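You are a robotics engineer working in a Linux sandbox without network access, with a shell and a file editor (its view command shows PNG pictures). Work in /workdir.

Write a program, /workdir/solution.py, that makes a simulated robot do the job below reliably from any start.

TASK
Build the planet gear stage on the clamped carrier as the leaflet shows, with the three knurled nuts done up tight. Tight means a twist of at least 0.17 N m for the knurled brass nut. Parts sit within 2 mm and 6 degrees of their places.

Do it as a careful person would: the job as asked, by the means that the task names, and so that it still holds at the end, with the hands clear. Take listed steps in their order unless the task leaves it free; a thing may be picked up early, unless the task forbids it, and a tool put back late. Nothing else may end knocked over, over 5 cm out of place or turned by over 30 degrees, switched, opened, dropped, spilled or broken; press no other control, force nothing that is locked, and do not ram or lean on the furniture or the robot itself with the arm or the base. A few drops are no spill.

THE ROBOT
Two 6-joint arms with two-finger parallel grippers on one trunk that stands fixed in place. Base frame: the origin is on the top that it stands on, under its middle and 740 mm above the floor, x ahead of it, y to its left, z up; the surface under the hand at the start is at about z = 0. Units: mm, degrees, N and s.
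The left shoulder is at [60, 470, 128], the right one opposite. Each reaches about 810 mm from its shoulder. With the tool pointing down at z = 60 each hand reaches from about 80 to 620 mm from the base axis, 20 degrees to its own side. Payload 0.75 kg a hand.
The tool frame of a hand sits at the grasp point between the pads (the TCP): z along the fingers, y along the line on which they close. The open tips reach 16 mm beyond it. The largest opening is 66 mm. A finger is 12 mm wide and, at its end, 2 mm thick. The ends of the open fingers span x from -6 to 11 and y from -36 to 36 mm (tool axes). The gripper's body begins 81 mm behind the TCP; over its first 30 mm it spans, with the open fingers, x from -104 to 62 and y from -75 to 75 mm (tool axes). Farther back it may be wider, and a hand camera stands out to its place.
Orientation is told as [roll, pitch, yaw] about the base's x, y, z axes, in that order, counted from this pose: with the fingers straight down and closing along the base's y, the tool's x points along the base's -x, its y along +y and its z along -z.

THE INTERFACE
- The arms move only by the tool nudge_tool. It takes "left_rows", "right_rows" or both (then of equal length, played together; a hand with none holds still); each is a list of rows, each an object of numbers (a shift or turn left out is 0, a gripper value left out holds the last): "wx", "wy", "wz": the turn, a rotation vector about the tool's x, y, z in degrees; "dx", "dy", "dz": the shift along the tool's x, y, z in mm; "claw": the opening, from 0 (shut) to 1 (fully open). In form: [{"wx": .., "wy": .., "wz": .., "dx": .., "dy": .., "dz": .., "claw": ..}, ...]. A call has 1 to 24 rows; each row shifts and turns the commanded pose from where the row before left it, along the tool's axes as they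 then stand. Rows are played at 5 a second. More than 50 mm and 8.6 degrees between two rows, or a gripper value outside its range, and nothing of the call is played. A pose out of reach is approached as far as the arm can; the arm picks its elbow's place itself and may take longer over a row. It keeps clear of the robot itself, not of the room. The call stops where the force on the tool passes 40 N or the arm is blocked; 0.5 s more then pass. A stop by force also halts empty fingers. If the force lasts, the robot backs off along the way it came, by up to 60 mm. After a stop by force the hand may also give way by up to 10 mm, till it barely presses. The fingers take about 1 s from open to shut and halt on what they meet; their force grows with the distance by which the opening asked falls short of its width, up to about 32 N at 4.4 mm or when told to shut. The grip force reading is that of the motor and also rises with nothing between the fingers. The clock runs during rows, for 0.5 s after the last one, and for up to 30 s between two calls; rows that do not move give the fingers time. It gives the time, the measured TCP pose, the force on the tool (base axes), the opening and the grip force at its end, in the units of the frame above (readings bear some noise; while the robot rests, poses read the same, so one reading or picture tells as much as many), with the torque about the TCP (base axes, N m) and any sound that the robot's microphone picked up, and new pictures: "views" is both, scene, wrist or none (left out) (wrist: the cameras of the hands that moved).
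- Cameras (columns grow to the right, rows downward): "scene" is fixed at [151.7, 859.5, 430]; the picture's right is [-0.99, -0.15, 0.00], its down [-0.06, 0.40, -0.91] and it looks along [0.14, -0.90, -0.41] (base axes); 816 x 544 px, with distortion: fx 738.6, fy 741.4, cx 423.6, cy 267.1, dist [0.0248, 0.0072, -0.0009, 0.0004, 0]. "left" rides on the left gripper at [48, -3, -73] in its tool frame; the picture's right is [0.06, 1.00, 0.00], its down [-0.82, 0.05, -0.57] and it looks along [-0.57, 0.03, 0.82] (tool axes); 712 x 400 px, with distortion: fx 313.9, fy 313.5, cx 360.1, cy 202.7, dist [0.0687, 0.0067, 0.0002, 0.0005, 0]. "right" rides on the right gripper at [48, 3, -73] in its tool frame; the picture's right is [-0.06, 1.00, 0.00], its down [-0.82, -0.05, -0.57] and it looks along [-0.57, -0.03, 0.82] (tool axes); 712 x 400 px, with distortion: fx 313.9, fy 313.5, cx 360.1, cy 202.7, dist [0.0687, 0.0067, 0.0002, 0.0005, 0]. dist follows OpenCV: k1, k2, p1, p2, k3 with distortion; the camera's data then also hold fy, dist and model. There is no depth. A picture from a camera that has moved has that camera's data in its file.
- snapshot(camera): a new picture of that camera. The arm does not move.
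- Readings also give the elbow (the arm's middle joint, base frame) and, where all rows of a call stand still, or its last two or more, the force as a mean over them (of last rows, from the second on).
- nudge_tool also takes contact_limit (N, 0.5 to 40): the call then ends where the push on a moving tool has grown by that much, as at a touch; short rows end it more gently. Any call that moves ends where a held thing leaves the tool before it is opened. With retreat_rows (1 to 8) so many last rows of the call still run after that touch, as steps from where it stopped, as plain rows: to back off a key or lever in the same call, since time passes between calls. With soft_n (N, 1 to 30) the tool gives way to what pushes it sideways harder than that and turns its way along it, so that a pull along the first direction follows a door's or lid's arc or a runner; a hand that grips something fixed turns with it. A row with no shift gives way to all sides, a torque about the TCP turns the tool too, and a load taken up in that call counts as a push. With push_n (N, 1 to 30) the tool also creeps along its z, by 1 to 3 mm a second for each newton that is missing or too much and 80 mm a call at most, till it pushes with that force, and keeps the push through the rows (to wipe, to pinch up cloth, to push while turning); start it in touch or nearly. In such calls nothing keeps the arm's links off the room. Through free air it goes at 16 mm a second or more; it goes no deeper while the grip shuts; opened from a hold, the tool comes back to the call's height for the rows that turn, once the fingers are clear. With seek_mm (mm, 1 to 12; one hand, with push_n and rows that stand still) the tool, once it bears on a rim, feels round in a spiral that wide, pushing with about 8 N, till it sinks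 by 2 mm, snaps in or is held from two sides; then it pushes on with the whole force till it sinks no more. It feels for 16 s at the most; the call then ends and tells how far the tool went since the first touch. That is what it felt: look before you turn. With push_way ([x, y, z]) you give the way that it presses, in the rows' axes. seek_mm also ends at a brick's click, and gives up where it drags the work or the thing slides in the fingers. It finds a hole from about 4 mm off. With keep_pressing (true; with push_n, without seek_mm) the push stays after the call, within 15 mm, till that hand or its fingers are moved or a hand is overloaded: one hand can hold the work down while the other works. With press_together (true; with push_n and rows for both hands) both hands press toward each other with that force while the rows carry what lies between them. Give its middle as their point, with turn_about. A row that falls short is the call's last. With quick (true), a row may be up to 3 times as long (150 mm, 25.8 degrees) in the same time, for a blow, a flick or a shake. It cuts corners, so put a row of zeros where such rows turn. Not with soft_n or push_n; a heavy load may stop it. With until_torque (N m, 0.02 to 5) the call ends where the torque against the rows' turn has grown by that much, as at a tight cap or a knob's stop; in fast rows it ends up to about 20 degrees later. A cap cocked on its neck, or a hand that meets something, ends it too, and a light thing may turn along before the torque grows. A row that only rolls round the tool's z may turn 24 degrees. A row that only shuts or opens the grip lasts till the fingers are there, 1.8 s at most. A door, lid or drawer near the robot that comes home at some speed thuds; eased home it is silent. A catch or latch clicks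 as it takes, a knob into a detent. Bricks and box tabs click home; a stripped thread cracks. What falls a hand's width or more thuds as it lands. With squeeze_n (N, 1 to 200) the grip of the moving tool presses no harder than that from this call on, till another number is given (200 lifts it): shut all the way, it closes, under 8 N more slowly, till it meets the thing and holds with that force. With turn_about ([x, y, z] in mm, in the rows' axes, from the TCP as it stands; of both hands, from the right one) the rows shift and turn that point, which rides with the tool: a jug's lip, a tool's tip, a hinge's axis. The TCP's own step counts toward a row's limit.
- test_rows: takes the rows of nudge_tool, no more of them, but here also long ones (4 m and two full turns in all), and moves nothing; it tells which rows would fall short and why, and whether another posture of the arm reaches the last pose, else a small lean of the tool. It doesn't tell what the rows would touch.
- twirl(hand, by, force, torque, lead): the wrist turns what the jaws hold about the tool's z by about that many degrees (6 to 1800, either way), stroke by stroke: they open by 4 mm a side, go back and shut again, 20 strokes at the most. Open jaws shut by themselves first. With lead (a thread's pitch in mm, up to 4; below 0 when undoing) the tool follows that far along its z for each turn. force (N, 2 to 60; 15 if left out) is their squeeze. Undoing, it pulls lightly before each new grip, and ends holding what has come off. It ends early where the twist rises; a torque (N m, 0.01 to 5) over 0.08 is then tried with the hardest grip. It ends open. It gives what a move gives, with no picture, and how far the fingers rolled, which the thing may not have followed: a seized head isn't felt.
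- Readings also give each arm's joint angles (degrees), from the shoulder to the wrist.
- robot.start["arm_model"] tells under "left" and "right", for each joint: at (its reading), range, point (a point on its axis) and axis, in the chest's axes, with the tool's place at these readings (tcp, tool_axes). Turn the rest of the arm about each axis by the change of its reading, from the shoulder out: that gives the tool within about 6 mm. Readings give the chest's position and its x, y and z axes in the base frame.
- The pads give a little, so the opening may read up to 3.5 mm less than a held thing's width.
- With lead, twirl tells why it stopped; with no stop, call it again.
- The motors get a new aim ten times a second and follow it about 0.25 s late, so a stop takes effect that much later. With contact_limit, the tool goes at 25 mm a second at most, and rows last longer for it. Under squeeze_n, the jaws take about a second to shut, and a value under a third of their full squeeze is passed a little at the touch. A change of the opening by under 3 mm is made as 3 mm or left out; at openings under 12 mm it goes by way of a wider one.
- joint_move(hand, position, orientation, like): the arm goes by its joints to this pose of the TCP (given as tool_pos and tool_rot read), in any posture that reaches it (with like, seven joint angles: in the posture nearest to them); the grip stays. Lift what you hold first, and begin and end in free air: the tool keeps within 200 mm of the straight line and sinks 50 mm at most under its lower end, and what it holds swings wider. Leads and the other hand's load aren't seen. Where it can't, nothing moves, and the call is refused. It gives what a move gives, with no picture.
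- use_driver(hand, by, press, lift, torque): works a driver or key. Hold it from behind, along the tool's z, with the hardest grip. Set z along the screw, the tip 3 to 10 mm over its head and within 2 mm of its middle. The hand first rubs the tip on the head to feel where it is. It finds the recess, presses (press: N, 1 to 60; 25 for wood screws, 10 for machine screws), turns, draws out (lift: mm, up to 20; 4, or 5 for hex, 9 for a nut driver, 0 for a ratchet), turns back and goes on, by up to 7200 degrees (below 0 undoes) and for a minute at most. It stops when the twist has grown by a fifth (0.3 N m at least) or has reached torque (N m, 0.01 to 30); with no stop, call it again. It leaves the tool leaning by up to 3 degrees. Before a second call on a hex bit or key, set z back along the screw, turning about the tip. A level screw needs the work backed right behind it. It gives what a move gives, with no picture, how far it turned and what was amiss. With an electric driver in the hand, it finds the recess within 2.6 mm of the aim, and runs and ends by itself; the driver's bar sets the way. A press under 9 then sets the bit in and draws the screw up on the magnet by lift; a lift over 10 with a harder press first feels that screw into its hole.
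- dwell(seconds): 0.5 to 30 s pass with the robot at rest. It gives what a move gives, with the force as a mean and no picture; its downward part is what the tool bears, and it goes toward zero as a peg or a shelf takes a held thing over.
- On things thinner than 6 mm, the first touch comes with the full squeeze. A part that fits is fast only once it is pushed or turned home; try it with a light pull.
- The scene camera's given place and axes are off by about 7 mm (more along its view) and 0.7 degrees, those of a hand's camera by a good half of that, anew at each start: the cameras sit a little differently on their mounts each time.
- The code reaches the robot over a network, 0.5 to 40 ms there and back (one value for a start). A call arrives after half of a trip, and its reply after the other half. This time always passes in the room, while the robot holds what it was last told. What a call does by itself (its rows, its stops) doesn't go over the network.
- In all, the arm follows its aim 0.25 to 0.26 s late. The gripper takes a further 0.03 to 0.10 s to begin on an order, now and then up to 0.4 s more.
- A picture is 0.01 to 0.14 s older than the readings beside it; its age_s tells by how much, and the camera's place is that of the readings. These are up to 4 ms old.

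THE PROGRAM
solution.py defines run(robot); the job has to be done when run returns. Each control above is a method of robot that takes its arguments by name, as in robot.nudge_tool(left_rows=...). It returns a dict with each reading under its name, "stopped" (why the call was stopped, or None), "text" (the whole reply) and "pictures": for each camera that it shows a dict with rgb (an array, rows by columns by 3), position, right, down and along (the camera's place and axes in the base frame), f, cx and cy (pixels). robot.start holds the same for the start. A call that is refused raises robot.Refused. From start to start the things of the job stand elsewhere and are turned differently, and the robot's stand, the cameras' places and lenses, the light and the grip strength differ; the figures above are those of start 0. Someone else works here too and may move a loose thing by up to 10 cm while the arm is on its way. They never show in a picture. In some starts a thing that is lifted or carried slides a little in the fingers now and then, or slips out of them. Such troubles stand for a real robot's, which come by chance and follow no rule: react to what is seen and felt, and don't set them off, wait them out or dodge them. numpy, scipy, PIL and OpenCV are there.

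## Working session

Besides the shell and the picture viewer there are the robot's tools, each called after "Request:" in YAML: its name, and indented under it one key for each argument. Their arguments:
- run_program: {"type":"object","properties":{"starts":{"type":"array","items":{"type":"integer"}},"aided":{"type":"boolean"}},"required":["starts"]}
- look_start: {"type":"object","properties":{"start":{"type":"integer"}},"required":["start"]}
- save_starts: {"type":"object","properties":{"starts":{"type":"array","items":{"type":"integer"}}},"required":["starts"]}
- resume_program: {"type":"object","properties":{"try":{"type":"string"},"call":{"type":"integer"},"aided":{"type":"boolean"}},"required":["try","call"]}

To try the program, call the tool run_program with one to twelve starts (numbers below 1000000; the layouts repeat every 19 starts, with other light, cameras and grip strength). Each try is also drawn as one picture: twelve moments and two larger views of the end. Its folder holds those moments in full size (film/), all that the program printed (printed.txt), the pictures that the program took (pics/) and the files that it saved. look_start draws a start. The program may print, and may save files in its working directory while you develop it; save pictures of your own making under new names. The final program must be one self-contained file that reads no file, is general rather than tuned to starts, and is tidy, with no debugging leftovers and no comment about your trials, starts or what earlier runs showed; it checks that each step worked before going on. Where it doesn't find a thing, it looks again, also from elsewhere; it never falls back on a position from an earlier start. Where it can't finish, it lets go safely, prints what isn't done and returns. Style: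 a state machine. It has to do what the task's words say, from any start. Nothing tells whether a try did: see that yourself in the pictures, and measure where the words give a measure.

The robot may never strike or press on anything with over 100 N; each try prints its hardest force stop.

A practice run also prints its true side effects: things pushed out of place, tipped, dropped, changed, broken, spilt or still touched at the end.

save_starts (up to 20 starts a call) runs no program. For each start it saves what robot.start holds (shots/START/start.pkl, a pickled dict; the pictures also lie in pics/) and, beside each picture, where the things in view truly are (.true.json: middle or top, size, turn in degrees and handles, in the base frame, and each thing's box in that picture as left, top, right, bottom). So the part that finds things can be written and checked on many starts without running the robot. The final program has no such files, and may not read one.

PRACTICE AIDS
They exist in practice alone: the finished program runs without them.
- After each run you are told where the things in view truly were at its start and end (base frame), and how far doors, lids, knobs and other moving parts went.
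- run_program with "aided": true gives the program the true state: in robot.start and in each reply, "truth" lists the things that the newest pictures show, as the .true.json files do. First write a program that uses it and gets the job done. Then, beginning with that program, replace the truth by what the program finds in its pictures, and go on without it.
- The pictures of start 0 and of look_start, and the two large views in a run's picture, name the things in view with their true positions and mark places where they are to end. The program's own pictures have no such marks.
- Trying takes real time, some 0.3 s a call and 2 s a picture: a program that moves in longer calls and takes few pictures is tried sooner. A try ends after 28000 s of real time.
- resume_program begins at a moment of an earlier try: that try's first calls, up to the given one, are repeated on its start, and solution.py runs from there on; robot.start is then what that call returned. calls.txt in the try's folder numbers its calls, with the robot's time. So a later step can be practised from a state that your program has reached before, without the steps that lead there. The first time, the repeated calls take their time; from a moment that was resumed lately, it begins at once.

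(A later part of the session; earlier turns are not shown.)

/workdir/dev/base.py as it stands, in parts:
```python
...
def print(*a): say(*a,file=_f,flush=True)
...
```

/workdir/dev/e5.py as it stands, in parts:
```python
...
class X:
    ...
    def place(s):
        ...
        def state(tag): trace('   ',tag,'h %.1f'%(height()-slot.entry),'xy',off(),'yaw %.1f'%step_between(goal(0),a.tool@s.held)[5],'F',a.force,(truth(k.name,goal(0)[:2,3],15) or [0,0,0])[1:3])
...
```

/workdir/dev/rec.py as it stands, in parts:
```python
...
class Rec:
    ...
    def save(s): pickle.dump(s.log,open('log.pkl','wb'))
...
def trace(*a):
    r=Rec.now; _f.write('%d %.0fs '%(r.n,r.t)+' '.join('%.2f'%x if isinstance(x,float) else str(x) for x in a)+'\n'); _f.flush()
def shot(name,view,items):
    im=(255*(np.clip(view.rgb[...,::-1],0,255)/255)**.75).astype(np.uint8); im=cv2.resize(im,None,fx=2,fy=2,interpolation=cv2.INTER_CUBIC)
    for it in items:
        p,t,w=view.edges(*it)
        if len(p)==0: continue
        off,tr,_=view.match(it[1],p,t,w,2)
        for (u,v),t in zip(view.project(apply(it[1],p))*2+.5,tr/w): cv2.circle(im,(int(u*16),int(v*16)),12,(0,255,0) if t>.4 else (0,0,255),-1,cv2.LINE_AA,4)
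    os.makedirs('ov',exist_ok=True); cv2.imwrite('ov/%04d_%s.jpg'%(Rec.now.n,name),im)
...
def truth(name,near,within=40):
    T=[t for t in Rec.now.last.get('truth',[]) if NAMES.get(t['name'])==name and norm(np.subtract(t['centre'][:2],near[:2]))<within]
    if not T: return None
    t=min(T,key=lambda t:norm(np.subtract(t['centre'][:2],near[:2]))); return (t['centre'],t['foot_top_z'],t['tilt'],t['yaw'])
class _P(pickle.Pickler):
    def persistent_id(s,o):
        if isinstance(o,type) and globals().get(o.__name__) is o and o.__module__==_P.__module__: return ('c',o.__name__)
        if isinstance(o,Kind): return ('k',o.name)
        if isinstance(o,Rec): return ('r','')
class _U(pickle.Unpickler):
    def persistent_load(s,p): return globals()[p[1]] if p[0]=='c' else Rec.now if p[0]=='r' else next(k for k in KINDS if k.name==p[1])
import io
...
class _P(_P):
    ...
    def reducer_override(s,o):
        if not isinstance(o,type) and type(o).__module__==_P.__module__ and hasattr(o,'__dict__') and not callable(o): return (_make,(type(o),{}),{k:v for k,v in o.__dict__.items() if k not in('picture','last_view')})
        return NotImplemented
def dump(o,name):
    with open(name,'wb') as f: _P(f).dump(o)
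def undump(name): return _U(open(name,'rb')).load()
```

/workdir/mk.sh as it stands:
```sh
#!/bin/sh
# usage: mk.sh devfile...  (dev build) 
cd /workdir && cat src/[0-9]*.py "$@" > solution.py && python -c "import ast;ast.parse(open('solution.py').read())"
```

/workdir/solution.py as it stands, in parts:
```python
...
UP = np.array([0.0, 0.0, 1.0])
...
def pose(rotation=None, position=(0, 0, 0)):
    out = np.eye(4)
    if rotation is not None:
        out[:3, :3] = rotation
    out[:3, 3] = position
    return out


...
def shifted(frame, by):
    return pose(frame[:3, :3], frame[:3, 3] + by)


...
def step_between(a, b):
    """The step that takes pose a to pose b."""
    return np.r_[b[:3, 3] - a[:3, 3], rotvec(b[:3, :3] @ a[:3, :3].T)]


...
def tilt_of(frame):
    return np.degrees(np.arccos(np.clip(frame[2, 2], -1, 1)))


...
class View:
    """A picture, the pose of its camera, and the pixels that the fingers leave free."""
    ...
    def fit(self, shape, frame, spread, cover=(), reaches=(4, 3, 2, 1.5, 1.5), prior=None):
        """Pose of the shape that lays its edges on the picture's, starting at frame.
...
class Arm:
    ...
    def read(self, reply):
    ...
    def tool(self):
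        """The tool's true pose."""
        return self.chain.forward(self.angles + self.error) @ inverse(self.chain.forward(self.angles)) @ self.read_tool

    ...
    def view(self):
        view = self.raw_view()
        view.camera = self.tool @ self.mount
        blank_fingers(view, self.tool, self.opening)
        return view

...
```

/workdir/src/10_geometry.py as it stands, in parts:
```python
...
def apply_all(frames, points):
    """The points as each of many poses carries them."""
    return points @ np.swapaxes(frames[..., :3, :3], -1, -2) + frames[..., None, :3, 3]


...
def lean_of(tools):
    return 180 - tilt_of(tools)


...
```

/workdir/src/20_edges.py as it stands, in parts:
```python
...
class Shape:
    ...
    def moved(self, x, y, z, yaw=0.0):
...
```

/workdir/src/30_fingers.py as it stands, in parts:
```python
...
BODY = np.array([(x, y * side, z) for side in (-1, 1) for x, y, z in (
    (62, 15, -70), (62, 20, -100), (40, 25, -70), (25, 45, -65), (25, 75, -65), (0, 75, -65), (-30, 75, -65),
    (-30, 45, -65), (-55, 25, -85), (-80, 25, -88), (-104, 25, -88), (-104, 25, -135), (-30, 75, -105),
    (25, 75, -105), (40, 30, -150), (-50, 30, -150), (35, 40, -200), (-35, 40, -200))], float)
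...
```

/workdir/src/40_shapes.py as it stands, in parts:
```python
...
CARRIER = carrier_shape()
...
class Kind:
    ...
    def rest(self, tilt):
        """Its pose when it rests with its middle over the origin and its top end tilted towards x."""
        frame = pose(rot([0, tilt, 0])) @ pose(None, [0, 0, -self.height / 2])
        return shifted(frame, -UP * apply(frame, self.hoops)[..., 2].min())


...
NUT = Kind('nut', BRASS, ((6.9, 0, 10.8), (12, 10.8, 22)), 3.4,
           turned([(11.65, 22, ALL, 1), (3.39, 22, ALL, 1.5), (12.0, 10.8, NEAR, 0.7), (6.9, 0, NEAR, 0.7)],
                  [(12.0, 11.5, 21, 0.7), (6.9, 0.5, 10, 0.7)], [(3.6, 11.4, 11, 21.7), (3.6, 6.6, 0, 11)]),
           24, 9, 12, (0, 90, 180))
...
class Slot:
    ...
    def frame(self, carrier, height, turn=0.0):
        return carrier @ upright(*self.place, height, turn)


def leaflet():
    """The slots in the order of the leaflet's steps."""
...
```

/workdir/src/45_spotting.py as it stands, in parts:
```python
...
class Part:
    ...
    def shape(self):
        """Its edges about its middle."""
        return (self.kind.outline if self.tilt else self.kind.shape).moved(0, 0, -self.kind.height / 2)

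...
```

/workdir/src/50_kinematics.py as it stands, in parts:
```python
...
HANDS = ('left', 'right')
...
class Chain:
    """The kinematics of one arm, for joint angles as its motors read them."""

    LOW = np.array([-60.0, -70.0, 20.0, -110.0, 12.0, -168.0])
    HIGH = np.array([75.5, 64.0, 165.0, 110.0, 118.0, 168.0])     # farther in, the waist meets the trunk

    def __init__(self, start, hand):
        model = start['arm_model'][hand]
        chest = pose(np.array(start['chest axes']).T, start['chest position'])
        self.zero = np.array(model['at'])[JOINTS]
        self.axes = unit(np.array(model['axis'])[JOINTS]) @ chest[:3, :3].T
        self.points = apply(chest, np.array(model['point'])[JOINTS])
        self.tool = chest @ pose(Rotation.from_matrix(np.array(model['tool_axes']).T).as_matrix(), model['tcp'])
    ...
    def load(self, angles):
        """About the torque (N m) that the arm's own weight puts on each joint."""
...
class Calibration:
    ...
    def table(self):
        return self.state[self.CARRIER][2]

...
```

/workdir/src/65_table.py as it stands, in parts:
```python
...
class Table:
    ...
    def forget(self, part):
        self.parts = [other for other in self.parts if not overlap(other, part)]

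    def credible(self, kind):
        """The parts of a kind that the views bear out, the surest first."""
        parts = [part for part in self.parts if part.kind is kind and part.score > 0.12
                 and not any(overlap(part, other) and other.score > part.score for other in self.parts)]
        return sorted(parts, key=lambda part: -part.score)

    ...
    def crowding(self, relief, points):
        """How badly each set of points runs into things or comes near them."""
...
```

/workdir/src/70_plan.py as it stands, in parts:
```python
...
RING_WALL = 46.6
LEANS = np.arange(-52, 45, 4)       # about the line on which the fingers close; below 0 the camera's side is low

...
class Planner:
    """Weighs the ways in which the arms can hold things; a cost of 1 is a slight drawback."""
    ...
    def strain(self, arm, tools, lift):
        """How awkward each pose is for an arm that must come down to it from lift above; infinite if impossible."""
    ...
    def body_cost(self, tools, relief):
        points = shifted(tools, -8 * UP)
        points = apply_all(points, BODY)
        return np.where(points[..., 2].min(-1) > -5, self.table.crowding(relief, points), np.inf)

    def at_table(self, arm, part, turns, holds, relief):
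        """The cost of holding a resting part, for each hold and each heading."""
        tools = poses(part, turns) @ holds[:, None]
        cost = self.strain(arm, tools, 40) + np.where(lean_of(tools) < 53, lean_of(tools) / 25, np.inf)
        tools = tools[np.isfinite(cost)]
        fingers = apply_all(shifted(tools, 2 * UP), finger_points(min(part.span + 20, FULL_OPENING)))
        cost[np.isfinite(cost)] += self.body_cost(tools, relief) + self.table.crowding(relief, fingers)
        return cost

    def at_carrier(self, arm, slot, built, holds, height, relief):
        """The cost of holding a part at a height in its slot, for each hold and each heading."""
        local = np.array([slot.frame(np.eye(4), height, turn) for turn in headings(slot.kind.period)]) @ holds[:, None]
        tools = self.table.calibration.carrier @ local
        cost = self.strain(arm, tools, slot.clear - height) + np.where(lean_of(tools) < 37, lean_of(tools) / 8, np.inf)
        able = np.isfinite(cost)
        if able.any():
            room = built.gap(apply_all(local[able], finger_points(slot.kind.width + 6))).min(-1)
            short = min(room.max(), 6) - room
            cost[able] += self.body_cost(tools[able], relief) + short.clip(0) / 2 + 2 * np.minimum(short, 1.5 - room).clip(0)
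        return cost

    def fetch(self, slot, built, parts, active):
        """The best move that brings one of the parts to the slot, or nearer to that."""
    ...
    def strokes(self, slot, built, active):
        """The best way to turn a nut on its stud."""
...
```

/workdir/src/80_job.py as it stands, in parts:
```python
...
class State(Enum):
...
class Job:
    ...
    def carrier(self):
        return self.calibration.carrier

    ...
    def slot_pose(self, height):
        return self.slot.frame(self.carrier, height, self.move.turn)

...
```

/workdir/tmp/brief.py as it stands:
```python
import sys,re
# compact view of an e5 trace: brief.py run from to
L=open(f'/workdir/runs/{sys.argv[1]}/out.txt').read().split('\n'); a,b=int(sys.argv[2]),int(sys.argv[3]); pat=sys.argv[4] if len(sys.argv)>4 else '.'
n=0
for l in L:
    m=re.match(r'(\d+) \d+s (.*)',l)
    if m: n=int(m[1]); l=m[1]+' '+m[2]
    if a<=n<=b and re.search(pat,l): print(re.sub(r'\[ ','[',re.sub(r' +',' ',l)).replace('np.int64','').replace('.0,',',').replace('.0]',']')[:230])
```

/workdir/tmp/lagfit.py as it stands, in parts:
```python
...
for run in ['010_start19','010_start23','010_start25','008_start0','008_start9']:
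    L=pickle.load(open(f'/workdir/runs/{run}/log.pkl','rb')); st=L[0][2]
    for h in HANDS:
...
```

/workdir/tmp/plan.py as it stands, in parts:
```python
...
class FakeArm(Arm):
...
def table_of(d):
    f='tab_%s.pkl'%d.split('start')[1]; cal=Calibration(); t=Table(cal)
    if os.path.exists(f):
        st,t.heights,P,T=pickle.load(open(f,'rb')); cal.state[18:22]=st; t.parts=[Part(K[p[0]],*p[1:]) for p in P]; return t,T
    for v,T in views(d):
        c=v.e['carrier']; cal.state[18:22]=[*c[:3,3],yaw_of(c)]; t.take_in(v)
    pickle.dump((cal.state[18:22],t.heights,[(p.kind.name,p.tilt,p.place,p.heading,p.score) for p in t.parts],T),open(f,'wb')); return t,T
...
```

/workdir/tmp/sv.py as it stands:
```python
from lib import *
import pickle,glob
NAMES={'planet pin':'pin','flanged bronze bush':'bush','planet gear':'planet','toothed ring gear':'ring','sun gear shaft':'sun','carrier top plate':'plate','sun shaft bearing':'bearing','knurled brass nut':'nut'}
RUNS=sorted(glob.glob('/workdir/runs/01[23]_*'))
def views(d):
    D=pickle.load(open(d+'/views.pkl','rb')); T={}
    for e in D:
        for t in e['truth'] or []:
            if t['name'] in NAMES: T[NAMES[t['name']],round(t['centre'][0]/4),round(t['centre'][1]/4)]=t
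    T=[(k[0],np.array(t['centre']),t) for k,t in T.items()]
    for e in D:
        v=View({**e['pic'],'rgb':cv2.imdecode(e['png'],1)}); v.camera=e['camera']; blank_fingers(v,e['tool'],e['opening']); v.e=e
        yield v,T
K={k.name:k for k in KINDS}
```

View /workdir/tmp/a.png

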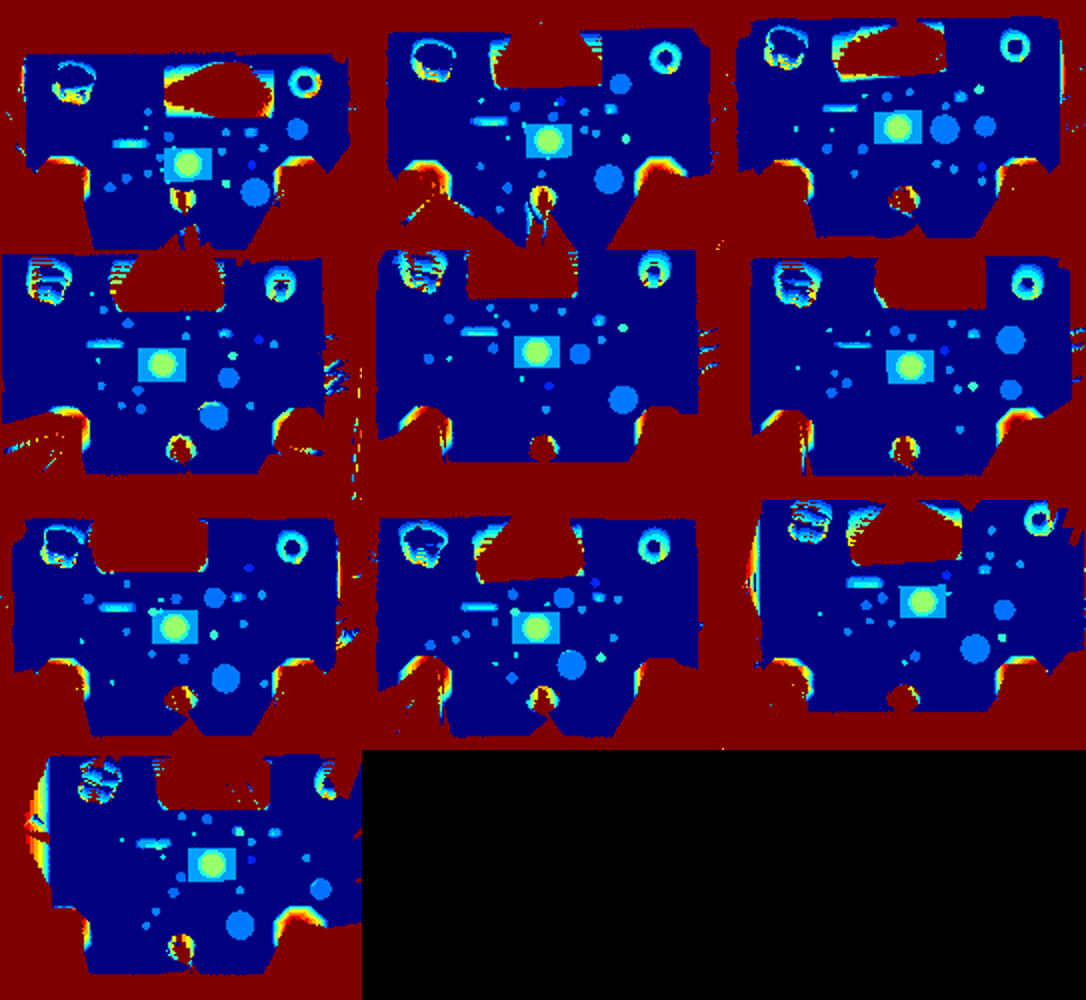

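```bash
cd /workdir/tmp; cat > plan2.py <<'E'
from plan import *
def desc(m): return '%s%s%+d'%(m.part.kind.name[:3],m.arm.hand[0].upper(),round(lean_of(m.part.frame@m.hold)))+' c%.1f'%m.cost
for d in RUNS[int(sys.argv[1])::int(sys.argv[2])]:
    t,T=table_of(d); start=pickle.load(open(d+'/log.pkl','rb'))[0][2]; arms=[FakeArm(start,h,t.calibration) for h in HANDS]; P=Planner(arms,t)
    built=CARRIER; active=None; out=[]; todo=leaflet(); t0=time.time(); n=0
    while todo:
        slot=todo[0]; parts=t.credible(slot.kind)[:sum(s.kind is slot.kind for s in todo)]; m=P.fetch(slot,built,parts,active); n+=1
        if not np.isfinite(m.cost): out.append('FAIL %s %s'%(slot.kind.name,[p.place for p in parts])); todo.pop(0); continue
        active=m.arm; t.forget(m.part)
        if m.rest: out.append(desc(m)+' (%d,%d)->(%d,%d)'%(*m.part.place,*m.rest.place)); t.parts.append(replace(m.rest,score=2)); 
        else:
            s=desc(m)
            if slot.kind is NUT: k=P.strokes(slot,built,active); s+=' [%s %d span %d]'%(k.arm.hand[0],lean_of(k.hold),k.span)
            out.append(s); built=built+slot.kind.shape.moved(*slot.place,slot.seat,m.turn); todo.pop(0)
        if n>30: break
    print(d[-3:],t.calibration.carrier[:2,3].round(),'%.1fs/plan'%((time.time()-t0)/n),' | '.join(out))
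E
python plan2.py 0 2 & python plan2.py 1 2; wait
```

```text
t96 [139. -27.] 0.1s/plan pinL+12 c3.0 | pinL+20 c4.5 | pinL+36 c7.9 | busL+20 c3.6 | busL+20 c4.3 | busL+24 c7.1 | plaR+16 c4.3 | plaL+20 c4.5 | plaL+28 c6.4 | rinR+28 c6.1 | sunR+24 c4.6 | plaR+16 c4.3 | beaR+16 c4.4 | nutR+12 c3.7 [r 19 span 110] | nutR+24 c5.6 [r 32 span 90] | nutR+12 c3.2 [r 16 span 120]
100 [285.  27.] 0.2s/plan pinL+0 c0.3 | pinL+0 c0.2 | pinL+0 c0.3 | busR+0 c0.7 | busR+8 c2.5 | busL+12 c2.7 | plaL+0 c0.0 | plaL+0 c0.4 | plaL+0 c0.4 | rinR+0 c0.9 | sunR+0 c0.2 | plaR+0 c0.0 | beaR+0 c1.5 | nutR+8 c2.4 [l 0 span 320] | nutR+8 c2.3 [r 0 span 320] | nutR+20 c5.0 [r 0 span 320]
106 [388.  24.] 0.2s/plan pinL+4 c1.4 | pinL+0 c0.0 | pinL+4 c1.9 | busL+4 c1.0 | busL+16 c4.6 | busL+36 c7.3 | plaL+4 c0.9 | plaL+0 c0.1 | plaL+4 c0.7 | rinR+0 c1.4 | sunR+12 c2.4 | plaR+8 c2.4 | beaL+0 c0.5 | nutL+12 c3.3 [l 0 span 320] | nutR+8 c2.2 [l 0 span 330] | nutR+20 c5.3 [r 7 span 150]
110 [286.  25.] 0.2s/plan pinL+0 c0.3 | pinL+0 c0.8 | pinL+16 c3.5 | busL+0 c0.1 | busL+0 c0.4 | busL+12 c3.6 | plaL+0 c0.0 | plaL+0 c0.4 | plaR+8 c2.5 | rinR+12 c3.7 | sunR+0 c0.1 | plaR+0 c0.0 | beaR+0 c0.1 | nutR+4 c1.7 [l 0 span 320] | nutR+0 c0.3 [r 0 span 320] | nutR+32 c8.2 [r 0 span 320]
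113 [389. -71.] 0.2s/plan pinR+0 c0.3 | pinL+16 c3.0 | pinR+16 c3.6 | busR+4 c1.0 | busL+16 c3.5 | busL+0 c3.6 (311,141)->(248,16) | busR+0 c0.4 | plaR+4 c1.3 | plaL+0 c3.8 (403,90)->(248,16) | plaR+0 c0.3 | plaL+0 c3.9 (374,155)->(248,16) | plaR+0 c0.3 | rinR+0 c0.6 | sunR+0 c0.3 | plaR+0 c0.0 | beaR+0 c2.0 | nutR+0 c0.3 [r 0 span 320] | nutR+0 c0.3 [r 0 span 320] | nutR+16 c3.4 [r 0 span 320]
t97 [234. -23.] 0.2s/plan pinL+0 c0.3 | pinL+0 c0.3 | pinR+8 c5.0 | busL+0 c0.9 | busL+28 c6.7 | FAIL bush [array([-41.  , 173.96])] | plaL+0 c0.5 | plaR+0 c0.9 | plaL+36 c7.3 (43,141)->(152,240) | plaL+0 c0.5 | rinR+0 c1.8 | sunR+0 c0.0 | plaR+0 c0.2 | beaR+8 c3.4 | nutR+0 c0.3 [r 0 span 320] | nutR+0 c0.7 [r 0 span 320] | nutR+0 c0.3 [r 0 span 330]
102 [339.  73.] 0.3s/plan pinL+0 c0.3 | pinL+0 c0.8 | pinR+28 c7.8 | busL+0 c0.4 | busL+0 c0.2 | busL+4 c2.4 | plaL+0 c0.0 | plaL+0 c0.4 | plaL+12 c3.6 | rinR+0 c3.2 | sunR+16 c3.2 | plaR+16 c3.3 | beaR+12 c3.9 | nutL+16 c3.7 [l 0 span 320] | nutR+12 c3.4 [l 0 span 320] | nutR+12 c3.5 [l 0 span 330]
108 [331. -23.] 0.2s/plan pinL+8 c1.6 | pinL+0 c0.1 | pinL+8 c1.4 | busR+0 c0.4 | busL+0 c0.5 | busR+4 c2.0 | plaL+4 c1.5 | plaL+0 c0.1 | plaL+8 c1.9 | rinR+0 c0.9 | sunR+0 c0.0 | plaR+0 c0.9 | beaR+0 c0.1 | nutR+0 c0.3 [r 0 span 320] | nutR+8 c3.2 [r 0 span 320] | nutR+16 c3.7 [r 0 span 330]
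112 [284.  25.] 0.2s/plan pinL+0 c0.7 | pinL+0 c0.7 | pinR+0 c0.3 | busL+0 c0.4 | busL+0 c0.2 | busL+0 c0.5 | plaL+4 c2.7 | plaL+12 c4.0 | plaL+20 c4.5 | rinR+0 c1.1 | sunR+0 c0.1 | plaR+0 c0.5 | beaR+0 c1.6 | nutR+4 c1.7 [l 0 span 320] | nutR+0 c0.3 [r 0 span 320] | nutR+0 c0.3 [r 0 span 320]
t98 [ 338. -125.] 0.2s/plan pinR+4 c1.4 | pinR+20 c3.3 | pinL+0 c4.1 (435,235)->(248,16) | pinR+0 c0.3 | busR+20 c4.4 | busL+24 c5.0 | busR+36 c7.4 | plaR+0 c0.0 | plaR+0 c0.3 | plaR+16 c4.7 | rinR+0 c0.8 | sunR+0 c0.4 | plaR+0 c1.1 | beaR+0 c0.1 | nutR+0 c0.3 [r 0 span 320] | nutR+0 c0.3 [r 0 span 320] | nutR+0 c0.3 [r 0 span 320]
```

```bash
cd /workdir; python - <<'E'
p='src/70_plan.py'; s=open(p).read()
s=s.replace("np.arange(-52, 45, 4)","np.arange(-60, 45, 4)").replace("np.where(lean_of(tools) < 53, lean_of(tools) / 25, np.inf)","np.where(lean_of(tools) < 61, lean_of(tools) / 25, np.inf)")
s=s.replace('''        cost = self.strain(arm, tools, slot.clear - height) + np.where(lean_of(tools) < 37, lean_of(tools) / 8, np.inf)
''','''        lean = lean_of(tools)
        cost = self.strain(arm, tools, slot.clear - height) + np.where(lean < 41, lean / 8 + ((lean - 14).clip(0) / 7) ** 2, np.inf)
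''')
s=s.replace('''        points = shifted(tools, -8 * UP)
        points = apply_all(points, BODY)
        return np.where(points[..., 2].min(-1) > -5, self.table.crowding(relief, points), np.inf)
''','''        points = apply_all(shifted(tools, -10 * UP), BODY)
        return np.where(points[..., 2].min(-1) > -7, self.table.crowding(relief, points), np.inf)
''')
open(p,'w').write(s)
p='src/50_kinematics.py'; s=open(p).read()
s=s.replace("HIGH = np.array([75.5,","HIGH = np.array([76.5,")
open(p,'w').write(s)
E
cd tmp; python plan2.py 1 20;python plan2.py 0 20; python - <<'E'
import pickle
s=pickle.load(open('/workdir/shots/2/start.pkl','rb'))
print(s['arm_model']['left']['range'])
E
cat > ../dev/hooks.py <<'E'
import functools,traceback
def wrap_method(cls,name,after):
    f=getattr(cls,name)
    @functools.wraps(f)
    def g(s,*a,**k):
        o=f(s,*a,**k); after(s,o,*a,**k); return o
    setattr(cls,name,g)
def tru(job,near):
    t=truth(job.slot.kind.name,near,25) if job.todo else None
    return '' if t is None else 'TRUE %s %s t%s'%(np.array(t[0][:2]),t[1],t[2])
JOB=[None]
def _sight(a,fit,view,shape,frame,on_carrier,scatter,least,cover=()):
    trace('  see','car' if on_carrier else 'part','%.2f n%d'%(fit.score,fit.count),step_between(frame,fit.pose)[[0,1,2,5]],'' if on_carrier else tru(JOB[0],fit.pose[:3,3]))
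    if not on_carrier or fit.score<.4: shot('car' if on_carrier else 'part',view,[(shape,fit.pose,cover)])
wrap_method(Arm,'sight',_sight)
def _dip(a,o,target,rise=0,circle=0,twist=0,**k):
    j=JOB[0]; x=''
    if j.held is not None and not j.move.rest: x='h %.1f off %.1f tilt %.1f'%(j.height-j.slot.entry,j.offset,tilt_of(a.tool@j.held))
    trace('  dip','r'*bool(rise)+'c'*bool(circle)+'t'*bool(twist),step_between(target,a.tool)[:3],x,'F',a.force)
wrap_method(Arm,'dip',_dip)
wrap_method(Arm,'grip',lambda a,o,opening,**k: trace('  grip %.0f -> %.1f'%(opening,a.opening)))
wrap_method(Arm,'swing',lambda a,o,angle,*r,**k: trace('  swing %.0f'%angle,o,'twist %.2f'%a.twist,'open %.1f'%a.opening,'z %.1f'%a.tool[2,3],'F',a.force) if abs(angle)>3 else None)
def _nudge(a,whole,rows,*r,**k):
    if not whole: o=Rec.now.log[-1][2]; trace('  STOP',str(o['stopped'])[:110],[x[:150] for x in o if 'reach' in x])
    if rows==[{}]*3: trace('    twist %.2f'%a.twist,'open %.1f'%a.opening)
wrap_method(Arm,'nudge',_nudge)
_find=View.find; FITS=[]
def _f2(s,*a,**k): o=_find(s,*a,**k); FITS.append((a[0],o)); del FITS[:-4]; return o
View.find=_f2
_held=Job.see_held
def _h2(j,view):
    before=j.held; _held(j,view); trace('  held %.2f/%.2f n%d'%(FITS[-2][1].score,FITS[-1][1].score,FITS[-1][1].count),step_between(before,j.held)); shot('held',view,[(j.move.part.shape,j.arm.tool@j.held@pose(None,UP*j.slot.kind.height/2))])
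Job.see_held=_h2
def _placed(j,fit,view,height,leeway):
    trace('  placed %.2f n%d'%(fit.score,fit.count),step_between(j.slot_pose(j.slot.seat),fit.pose),tru(j,fit.pose[:3,3])); shot('placed',view,[(j.slot.kind.shape,fit.pose,[(j.built,j.carrier)])])
wrap_method(Job,'see_placed',_placed)
def _take(t,found,view):
    if t.toppled:
        trace('  found',[(p.kind.name,p.tilt,round(float(p.score),2),p.place.round().tolist()) for p in found if p.kind in t.toppled]); shot('found',view,[(p.shape,p.middle) for p in found])
    a=JOB[0].arm; os.makedirs('vw',exist_ok=True); pickle.dump(dict(camera=view.camera,tool=a.tool,opening=a.opening,truth=Rec.now.last.get('truth'),png=cv2.imencode('.png',view.rgb.astype(np.uint8))[1],pic={k:x for k,x in a.picture.items() if k!='rgb'},carrier=t.calibration.carrier),open('vw/%04d.pkl'%Rec.now.n,'wb')) if t.toppled else None
wrap_method(Table,'take_in',_take)
wrap_method(Job,'setback',lambda j,o,state,trouble: trace('SETBACK',j.setbacks,trouble,'at',j.arm.tool[:3,3]))
def _fetch(p,m,slot,built,parts,active):
    if m.arm: trace('PLAN',slot.kind.name,m.arm.hand,'cost %.1f'%m.cost,'at',m.part.place,'tilt',m.part.tilt,'score %.2f'%m.part.score,'lean %.0f'%lean_of(m.part.frame@m.hold),'-> %s tilt %.0f lean %.0f'%(m.rest.place,m.rest.tilt,lean_of(m.rest.frame@m.hold)) if m.rest else '')
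    else: trace('NOPLAN',slot.kind.name,[(q.place,q.tilt,q.score) for q in parts])
wrap_method(Planner,'fetch',_fetch)
wrap_method(Planner,'strokes',lambda p,m,*a: trace('STROKES',m.arm and m.arm.hand,m.cost,m.span,m.arm and lean_of(m.hold)))
_step=Job.step
def _s2(j):
    if j.state in (State.CHOOSE,State.CARRY,State.TIGHTEN,State.LOST,State.SET_DOWN,State.CHECK): dump(j,'ck_%d.pkl'%Rec.now.n); Rec.now.save()
    trace('STATE',j.state.name,16-len(j.todo)); _step(j)
Job.step=_s2
def run(robot):
    r=Rec(robot)
    try:
        if 'arm_model' not in robot.start or robot.start['t']>0:
            name,n=open('/workdir/dev/resume.txt').read().split(); job=undump(f'/workdir/runs/{name}/ck_{n}.pkl'); r.n=int(n)
            for a in job.arms: a.read(robot.start)
        else: job=Job(r)
        JOB[0]=job; globals().get('prepare',lambda job:None)(job); job.run(); trace('END',len(job.todo),job.trouble)
    except Exception:
        trace(traceback.format_exc()); print('CRASH')
    finally:
        r.save(); print(round(time.time()-r.t0),round(r.t))
E
python - <<'E'
p='/workdir/dev/rec.py'; s=open(p).read()
s=s.replace("        if isinstance(o,Rec): return ('r','')","        if isinstance(o,Rec): return ('r','')\n        if isinstance(o,State): return ('s',o.name)")
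s=s.replace("else Rec.now if p[0]=='r' else","else Rec.now if p[0]=='r' else State[p[1]] if p[0]=='s' else")
s=s.replace("k not in('picture','last_view')","k not in('picture','last_view')")
open(p,'w').write(s)
E
cd /workdir; ./mk.sh dev/rec.py dev/hooks.py; wc -l solution.py
```

```text
t97 [234. -23.] 0.2s/plan pinL+0 c0.3 | pinL+0 c0.2 | pinR+4 c4.4 | busL+0 c0.8 | busL+24 c7.6 (97,5)->(184,144) | busL+0 c0.3 | busL+56 c11.2 (-41,173)->(280,336) | busL+0 c0.4 | plaL+0 c0.5 | plaR+0 c0.8 | plaL+36 c7.0 (43,141)->(152,240) | plaL+0 c0.3 | rinR+0 c1.7 | sunR+0 c0.0 | plaR+0 c0.4 | beaR+8 c3.4 | nutR+0 c0.3 [r 0 span 320] | nutR+0 c0.5 [r 0 span 320] | nutR+0 c0.3 [r 0 span 330]
t96 [139. -27.] 0.2s/plan pinL+8 c2.5 | pinL+20 c4.9 | pinL+32 c10.7 (67,53)->(280,16) | pinR+12 c3.2 | busL+12 c4.0 | busL+20 c4.8 | busL+20 c7.4 | plaR+12 c3.2 | plaL+20 c5.1 | plaL+24 c8.0 | rinR+20 c7.0 | sunR+24 c6.4 | plaR+12 c3.9 | beaR+12 c3.7 | nutR+12 c3.3 [r 16 span 110] | nutR+20 c5.8 [r 24 span 70] | nutR+12 c3.0 [r 11 span 130]
[[-175.0, 175.0], [-104.0, 70.0], [0.0, 0.0], [2.0, 178.0], [-175.0, 175.0], [-105.0, 126.0], [-175.0, 175.0]]
2121 solution.py
```

Request:
run_program:
  starts: [96,97,100,106]
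  aided: true

```text
start 96: the program ran to its end; ended at 393 s after 107 calls; force stops 0; side effects: none; picture: runs/014_start96/film.png
truly, at the start (base frame, mm): planet pin middle [113.0, 78.0, 20.0], turned -142.0 degrees; flanged bronze bush middle [164.0, 87.0, 10.0], turned -128.0 degrees; planet gear middle [42.0, 287.0, 8.0], turned 15.0 degrees; planet pin middle [62.0, 55.0, 20.0], turned -149.0 degrees; flanged bronze bush middle [99.0, 135.0, 10.0], turned 175.0 degrees; planet gear middle [246.0, 51.0, 8.0], turned -39.0 degrees; planet pin middle [280.0, 138.0, 20.0], turned 124.0 degrees; flanged bronze bush middle [345.0, 133.0, 10.0], turned 12.0 degrees; planet gear middle [79.0, 222.0, 8.0], turned -95.0 degrees; toothed ring gear middle [21.0, -291.0, 9.0], turned -152.0 degrees; sun gear shaft middle [57.0, -175.0, 27.0], turned -80.0 degrees; carrier top plate middle [274.0, -462.0, 9.0], turned -171.0 degrees; knurled brass nut middle [263.0, -174.0, 11.0], turned -86.0 degrees; knurled brass nut middle [197.0, -324.0, 11.0], turned -21.0 degrees; knurled brass nut middle [185.0, -163.0, 11.0], turned 5.0 degrees; safety goggles middle [455.0, 425.0, 37.0], turned -105.0 degrees
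truly, at the end (base frame, mm): planet pin middle [113.0, 78.0, 20.0], turned -142.0 degrees; flanged bronze bush middle [164.0, 87.0, 10.0], turned -128.0 degrees; planet gear middle [42.0, 287.0, 8.0], turned 15.0 degrees; planet pin middle [121.0, -2.0, 32.0], turned -180.0 degrees; flanged bronze bush middle [99.0, 135.0, 10.0], turned 175.0 degrees; planet gear middle [246.0, 51.0, 8.0], turned -39.0 degrees; planet pin middle [162.0, -25.0, 32.0], turned -151.0 degrees; flanged bronze bush middle [345.0, 133.0, 10.0], turned 12.0 degrees; planet gear middle [79.0, 222.0, 8.0], turned -95.0 degrees; toothed ring gear middle [21.0, -291.0, 9.0], turned -152.0 degrees; sun gear shaft middle [57.0, -175.0, 27.0], turned -80.0 degrees; carrier top plate middle [274.0, -462.0, 9.0], turned -171.0 degrees; knurled brass nut middle [263.0, -174.0, 11.0], turned -86.0 degrees; knurled brass nut middle [197.0, -324.0, 11.0], turned -21.0 degrees; knurled brass nut middle [185.0, -163.0, 11.0], turned 5.0 degrees; safety goggles middle [455.0, 425.0, 37.0], turned -105.0 degrees
Not done: pin, bush, bush, bush, planet, planet, planet, ring, sun, plate, bearing, nut, nut, nut. Stopped at the pin, as it was not where it had been seen.
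581 393

start 97: the program ran to its end; ended at 1238 s after 499 calls; force stops 0; side effects: none; picture: runs/014_start97/film.png
truly, at the start (base frame, mm): planet pin middle [165.0, -21.0, 20.0], turned 149.0 degrees; flanged bronze bush middle [-41.0, 176.0, 10.0], turned -106.0 degrees; planet gear middle [330.0, -45.0, 8.0], turned 23.0 degrees; planet pin middle [248.0, 136.0, 20.0], turned -141.0 degrees; flanged bronze bush middle [97.0, 5.0, 10.0], turned 170.0 degrees; planet gear middle [371.0, 105.0, 8.0], turned -149.0 degrees; planet pin middle [398.0, 242.0, 20.0], turned 141.0 degrees; flanged bronze bush middle [134.0, 246.0, 10.0], turned -23.0 degrees; planet gear middle [46.0, 140.0, 8.0], turned 93.0 degrees; toothed ring gear middle [78.0, -265.0, 9.0], turned -42.0 degrees; sun gear shaft middle [238.0, -336.0, 27.0], turned 75.0 degrees; carrier top plate middle [457.0, -315.0, 9.0], turned 145.0 degrees; sun shaft bearing middle [392.0, -76.0, 4.0], turned 46.0 degrees; knurled brass nut middle [275.0, -167.0, 11.0], turned -97.0 degrees; knurled brass nut middle [348.0, -171.0, 11.0], turned -21.0 degrees; knurled brass nut middle [261.0, -212.0, 11.0], turned -38.0 degrees
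truly, at the end (base frame, mm): planet pin middle [222.0, -49.0, 32.0], turned -78.0 degrees; flanged bronze bush middle [221.0, -48.0, 34.0], turned 26.0 degrees; planet gear middle [221.0, -2.0, 34.0], turned -133.0 degrees; planet pin middle [221.0, -2.0, 32.0], turned -161.0 degrees; flanged bronze bush middle [221.0, -2.0, 34.0], turned 101.0 degrees; planet gear middle [262.0, -25.0, 34.0], turned -13.0 degrees; flanged bronze bush middle [262.0, -25.0, 34.0], turned -89.0 degrees; planet gear middle [221.0, -49.0, 34.0], turned 61.0 degrees; toothed ring gear middle [235.0, -26.0, 33.0], turned -69.0 degrees; sun gear shaft middle [235.0, -25.0, 41.0], turned 45.0 degrees; carrier top plate middle [235.0, -25.0, 52.0], turned -90.0 degrees; sun shaft bearing middle [235.0, -25.0, 58.0], turned -135.0 degrees; knurled brass nut middle [206.0, -25.0, 63.0], turned -73.0 degrees; knurled brass nut middle [249.0, 0.0, 63.0], turned 28.0 degrees; knurled brass nut middle [250.0, -50.0, 63.0], turned -40.0 degrees; masking tape middle [555.0, -495.0, 13.0], turned -80.0 degrees
The stage is built and the three nuts are tight.
2324 1238

start 100: the program ran to its end; ended at 540 s after 194 calls; force stops 0; side effects: none; picture: runs/014_start100/film.png
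truly, at the start (base frame, mm): planet pin middle [288.0, 432.0, 20.0], turned -39.0 degrees; flanged bronze bush middle [370.0, -165.0, 10.0], turned 118.0 degrees; planet gear middle [202.0, 161.0, 8.0], turned -102.0 degrees; planet pin middle [414.0, 156.0, 20.0], turned 6.0 degrees; flanged bronze bush middle [428.0, -22.0, 10.0], turned 137.0 degrees; planet gear middle [410.0, 65.0, 8.0], turned 88.0 degrees; planet pin middle [283.0, 288.0, 20.0], turned 25.0 degrees; flanged bronze bush middle [103.0, 196.0, 10.0], turned 138.0 degrees; planet gear middle [207.0, 305.0, 8.0], turned -48.0 degrees; toothed ring gear middle [279.0, -161.0, 9.0], turned -10.0 degrees; sun gear shaft middle [439.0, -298.0, 27.0], turned -4.0 degrees; carrier top plate middle [290.0, -323.0, 9.0], turned 11.0 degrees; sun shaft bearing middle [126.0, -311.0, 4.0], turned 83.0 degrees; knurled brass nut middle [120.0, -197.0, 11.0], turned 113.0 degrees; knurled brass nut middle [141.0, -129.0, 11.0], turned 62.0 degrees; knurled brass nut middle [72.0, -311.0, 11.0], turned -126.0 degrees
truly, at the end (base frame, mm): planet pin middle [272.0, 49.0, 32.0], turned -161.0 degrees; flanged bronze bush middle [312.0, 25.0, 34.0], turned -127.0 degrees; planet gear middle [202.0, 161.0, 8.0], turned -102.0 degrees; planet pin middle [271.0, 2.0, 32.0], turned 102.0 degrees; flanged bronze bush middle [272.0, 49.0, 34.0], turned 171.0 degrees; planet gear middle [410.0, 65.0, 8.0], turned 88.0 degrees; planet pin middle [312.0, 25.0, 32.0], turned -1.0 degrees; flanged bronze bush middle [273.0, 0.0, 56.0], turned 114.0 degrees; planet gear middle [207.0, 305.0, 8.0], turned -48.0 degrees; toothed ring gear middle [279.0, -161.0, 9.0], turned -10.0 degrees; sun gear shaft middle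 [439.0, -298.0, 27.0], turned -4.0 degrees; carrier top plate middle [290.0, -323.0, 9.0], turned 11.0 degrees; sun shaft bearing middle [126.0, -311.0, 4.0], turned 83.0 degrees; knurled brass nut middle [120.0, -197.0, 11.0], turned 113.0 degrees; knurled brass nut middle [141.0, -129.0, 11.0], turned 62.0 degrees; knurled brass nut middle [72.0, -311.0, 11.0], turned -126.0 degrees
Not done: bush, planet, planet, planet, ring, sun, plate, bearing, nut, nut, nut. Stopped at the bush, as it was not found.
831 540

start 106: the program ran to its end; ended at 1481 s after 626 calls; force stops 4, the hardest at 40 N; side effects: none; picture: runs/014_start106/film.png
truly, at the start (base frame, mm): planet pin middle [276.0, 85.0, 20.0], turned 130.0 degrees; flanged bronze bush middle [496.0, 145.0, 10.0], turned -34.0 degrees; planet gear middle [360.0, 457.0, 8.0], turned 30.0 degrees; planet pin middle [529.0, 187.0, 20.0], turned -111.0 degrees; flanged bronze bush middle [564.0, 210.0, 10.0], turned 169.0 degrees; planet gear middle [400.0, 199.0, 8.0], turned -122.0 degrees; planet pin middle [359.0, 377.0, 20.0], turned -139.0 degrees; flanged bronze bush middle [565.0, 37.0, 10.0], turned 87.0 degrees; planet gear middle [518.0, 378.0, 8.0], turned -38.0 degrees; sun gear shaft middle [481.0, -318.0, 27.0], turned 141.0 degrees; carrier top plate middle [376.0, -144.0, 9.0], turned -170.0 degrees; sun shaft bearing middle [247.0, -23.0, 4.0], turned -160.0 degrees; knurled brass nut middle [547.0, -75.0, 11.0], turned 12.0 degrees; knurled brass nut middle [434.0, -233.0, 11.0], turned 36.0 degrees; leaflet middle [702.0, 81.0, 133.0], turned -89.0 degrees
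truly, at the end (base frame, mm): planet pin middle [412.0, 25.0, 32.0], turned -169.0 degrees; planet gear middle [372.0, 49.0, 34.0], turned 100.0 degrees; planet pin middle [372.0, 1.0, 32.0], turned 124.0 degrees; planet gear middle [412.0, 26.0, 34.0], turned -154.0 degrees; planet pin middle [372.0, 48.0, 32.0], turned -63.0 degrees; planet gear middle [372.0, 1.0, 34.0], turned -35.0 degrees; toothed ring gear middle [384.0, 24.0, 33.0], turned 71.0 degrees; sun gear shaft middle [385.0, 25.0, 41.0], turned -131.0 degrees; carrier top plate middle [385.0, 25.0, 52.0], turned 151.0 degrees; sun shaft bearing middle [385.0, 25.0, 58.0], turned -46.0 degrees; knurled brass nut middle [399.0, 0.0, 63.0], turned 51.0 degrees; knurled brass nut middle [356.0, 25.0, 63.0], turned 111.0 degrees; knurled brass nut middle [399.0, 50.0, 63.0], turned 67.0 degrees
The stage is built and the three nuts are tight.
3528 1481
```

```bash
cd /workdir; git add -A src dev >/dev/null; git commit -qm first >/dev/null 2>&1
python tmp/brief.py 014_start96 70 90 | head -40; echo; python tmp/brief.py 014_start100 140 175 | head -60
```

```text
70 dip r [-0.8 -2.2 -3. ] F [-1.9 -5.6 2. ]
71 dip r [1.3 1.4 2.2] F [0.9 0.6 2.5]
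72 dip r [0.1 -0.5 1. ] F [-0.5 0.6 4.6]
73 grip 0 -> 8.7
74 held 0.58/0.64 n36 [-0. 0. 0.1 -0. 0.4 -0. ]
74 STATE CARRY 1
75 see car 0.64 n418 [0.1 0.2 0.2 -0. ] 
75 held 0.89/0.90 n34 [-0.5 -0.1 -0.1 0.2 -0.8 0.1]
76 see car 0.65 n433 [-0.1 -0.1 -0.2 -0. ] 
76 held 0.77/0.77 n34 [-0. 0. -0. -0. -0. -0.]
76 STATE INSERT 1
77 dip r [-0.4 -0.2 -0.3] h 3.8 off 0.6 tilt 0.3 F [0.8 1. 3.2]
77 see car 0.63 n428 [-0.4 -0.2 -0.4 0. ] 
77 held 0.69/0.72 n36 [0.2 0.1 0.4 -0.2 -0. -0.1]
78 dip [-0.2 -0.1 -0.3] h -5.3 off 0.3 tilt 0.2 F [1.5 0.9 2.9]
78 STATE LOWER 1
79 dip [-0.3 0.1 -0.2] h -11.2 off 0.4 tilt 0.4 F [0.7 0.8 4. ]
80 dip [-0.3 0. -0.4] h -11.6 off 0.4 tilt 0.3 F [1.8 2.2 5.5]
81 grip 16 -> 15.7
81 STATE CHECK 1
82 see car 0.63 n485 [0.1 -0.1 0.1 -0. ] 
82 placed 0.74 n54 [-0.2 0.5 0.4 0.9 -0. -0. ] TRUE [121. -2.] [12, 51] t0
82 placed 0.72 n58 [-0.4 0.5 3.7 0.9 -0.6 -0. ] TRUE [121. -2.] [12, 51] t0
82 STATE CHOOSE 2
82 PLAN pin right cost 5.0 at [118.2 75. ] tilt 0 score 0.64 lean 20 
82 STATE APPROACH 2
83 found []
83 SETBACK 1 it was not where it had been seen at [157.1 69.4 142.2]
83 STATE SEARCH 2
84 found []
85 found [('pin', 0, 0.76, [118, 75]), ('pin', 90, 0.64, [201, -92])]
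85 STATE CHOOSE 2
85 PLAN pin right cost 5.0 at [118.1 74.7] tilt 0 score 0.51 lean 20 
85 STATE APPROACH 2
86 found []
86 SETBACK 2 it was not where it had been seen at [158.9 65.5 143.9]
86 STATE SEARCH 2
86 STATE CHOOSE 2
86 PLAN pin right cost 21.5 at [201.1 -92.1] tilt 90 score 0.39 lean 36 -> [184. -240.] tilt 6 lean 48
86 STATE APPROACH 2

140 STATE CHOOSE 5
140 PLAN bush left cost 2.5 at [100.8 194.3] tilt 0 score 0.23 lean 12 
140 STATE APPROACH 5
141 SETBACK 8 it was not where it had been seen at [127.1 196.2 131.4]
141 STATE SEARCH 5
142 STATE CHOOSE 5
142 PLAN bush left cost 2.5 at [100.8 194.5] tilt 0 score 0.28 lean 12 
142 STATE APPROACH 5
143 SETBACK 9 it was not where it had been seen at [129.7 200.1 129.3]
143 STATE SEARCH 5
144 STATE CHOOSE 5
144 PLAN bush left cost 2.6 at [100.8 194. ] tilt 0 score 0.36 lean 12 
144 STATE APPROACH 5
145 see part 0.78 n83 [0.2 -1.1 -0.3 -0. ] TRUE [103. 196.] [0, 19] t0
146 see part 0.56 n159 [-0.3 -0.1 0.2 -0. ] TRUE [103. 196.] [0, 19] t0
146 STATE GRASP 5
147 dip [0.5 0.5 -0.5] F [-0.1 -0.3 4.2]
147 see part 0.63 n187 [0.2 0.1 0.2 -0. ] TRUE [103. 196.] [0, 19] t0
148 grip 0 -> 13.9
149 held 0.56/0.67 n94 [0.8 -0. -1.6 0.1 1. 0.1]
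149 STATE CARRY 5
150 see car 0.56 n549 [0.2 -0.2 0. 0. ] 
150 held 0.58/0.57 n93 [-0.3 0. -0.1 0. -1.1 0. ]
151 see car 0.60 n546 [-0.1 0.2 -0. 0. ] 
151 held 0.57/0.54 n93 [0. 0. -0.2 0. -0.2 0. ]
151 STATE INSERT 5
152 dip r [1. 1.8 0.8] h 4.8 off 2.1 tilt 0.2 F [1.6 -1.9 3.9]
152 see car 0.58 n589 [-0.1 -0. 0. 0. ] 
152 held 0.49/0.56 n92 [0.1 -0.1 -0.2 -0.1 -0.2 -0.1]
153 dip [-0.4 1. -0. ] h -5.0 off 1.3 tilt 0.5 F [-0.3 0.1 3.8]
153 STATE LOWER 5
154 dip [-0.4 0.1 -2.1] h -14.1 off 0.5 tilt 0.2 F [2.4 -5. 2.7]
155 dip [-0.6 -0.4 -0.1] h -21.2 off 0.8 tilt 0.0 F [1.1 -2. 2.5]
156 dip [-0.4 0.1 0.5] h -25.0 off 0.4 tilt 0.1 F [2.2 -2.4 4. ]
157 dip [-0.5 0.4 -1.1] h -26.1 off 0.7 tilt 0.2 F [-2.1 4.3 2. ]
158 grip 21 -> 20.8
158 STATE CHECK 5
159 see car 0.57 n638 [0. -0. 0. -0.] 
159 placed 0.49 n103 [-0.5 0.3 1.2 0.8 0. 0. ] TRUE [271. 2.] [24, 43] t0
159 placed 0.53 n111 [-0.7 0.4 4.2 -0.3 0.7 0. ] TRUE [271. 2.] [24, 43] t0
159 STATE PRESS 5
161 dip [-0.7 1.1 -1.9] F [0.9 -2.8 2.7]
162 dip [-0.5 0.5 1.1] F [0.3 -1.1 3.7]
163 dip [-0.3 -0.8 8.3] F [3. -5.5 15.9]
163 STATE CHECK 5
164 see car 0.57 n606 [0.1 -0. 0.1 -0. ] 
164 placed 0.53 n100 [-0.3 -0. 1.2 0.7 0.5 -0. ] TRUE [272. 2.] [24, 43] t0
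164 placed 0.54 n103 [-0.5 0. 3.6 0.5 0.2 -0. ] TRUE [272. 2.] [24, 43] t0
164 STATE PRESS 5
166 dip [-1.8 0.2 -0.1] F [2.1 -3.9 3.5]
167 dip r [0.7 1.1 -0.8] F [-0.7 1.6 3. ]
168 dip [0.6 -0.3 1.1] F [1.3 -2.4 4.3]
169 dip [0.6 -0.8 13.5] F [2. -1.7 21.1]
169 STATE CHECK 5
170 see car 0.56 n607 [0. -0. -0. 0.] 
170 placed 0.57 n99 [-0.4 -0.1 2.2 0.1 0.7 -0. ] TRUE [272. 1.] [24, 43] t0
170 placed 0.57 n106 [-0.6 -0. 4.1 0.3 0.5 -0. ] TRUE [272. 1.] [24, 43] t0
170 STATE PRESS 5
172 dip [-0.4 0.5 1.2] F [1.7 -3. 3.6]
173 dip [-0.1 0.2 1.6] F [1. -2. 4.4]bash: git: command not found
```

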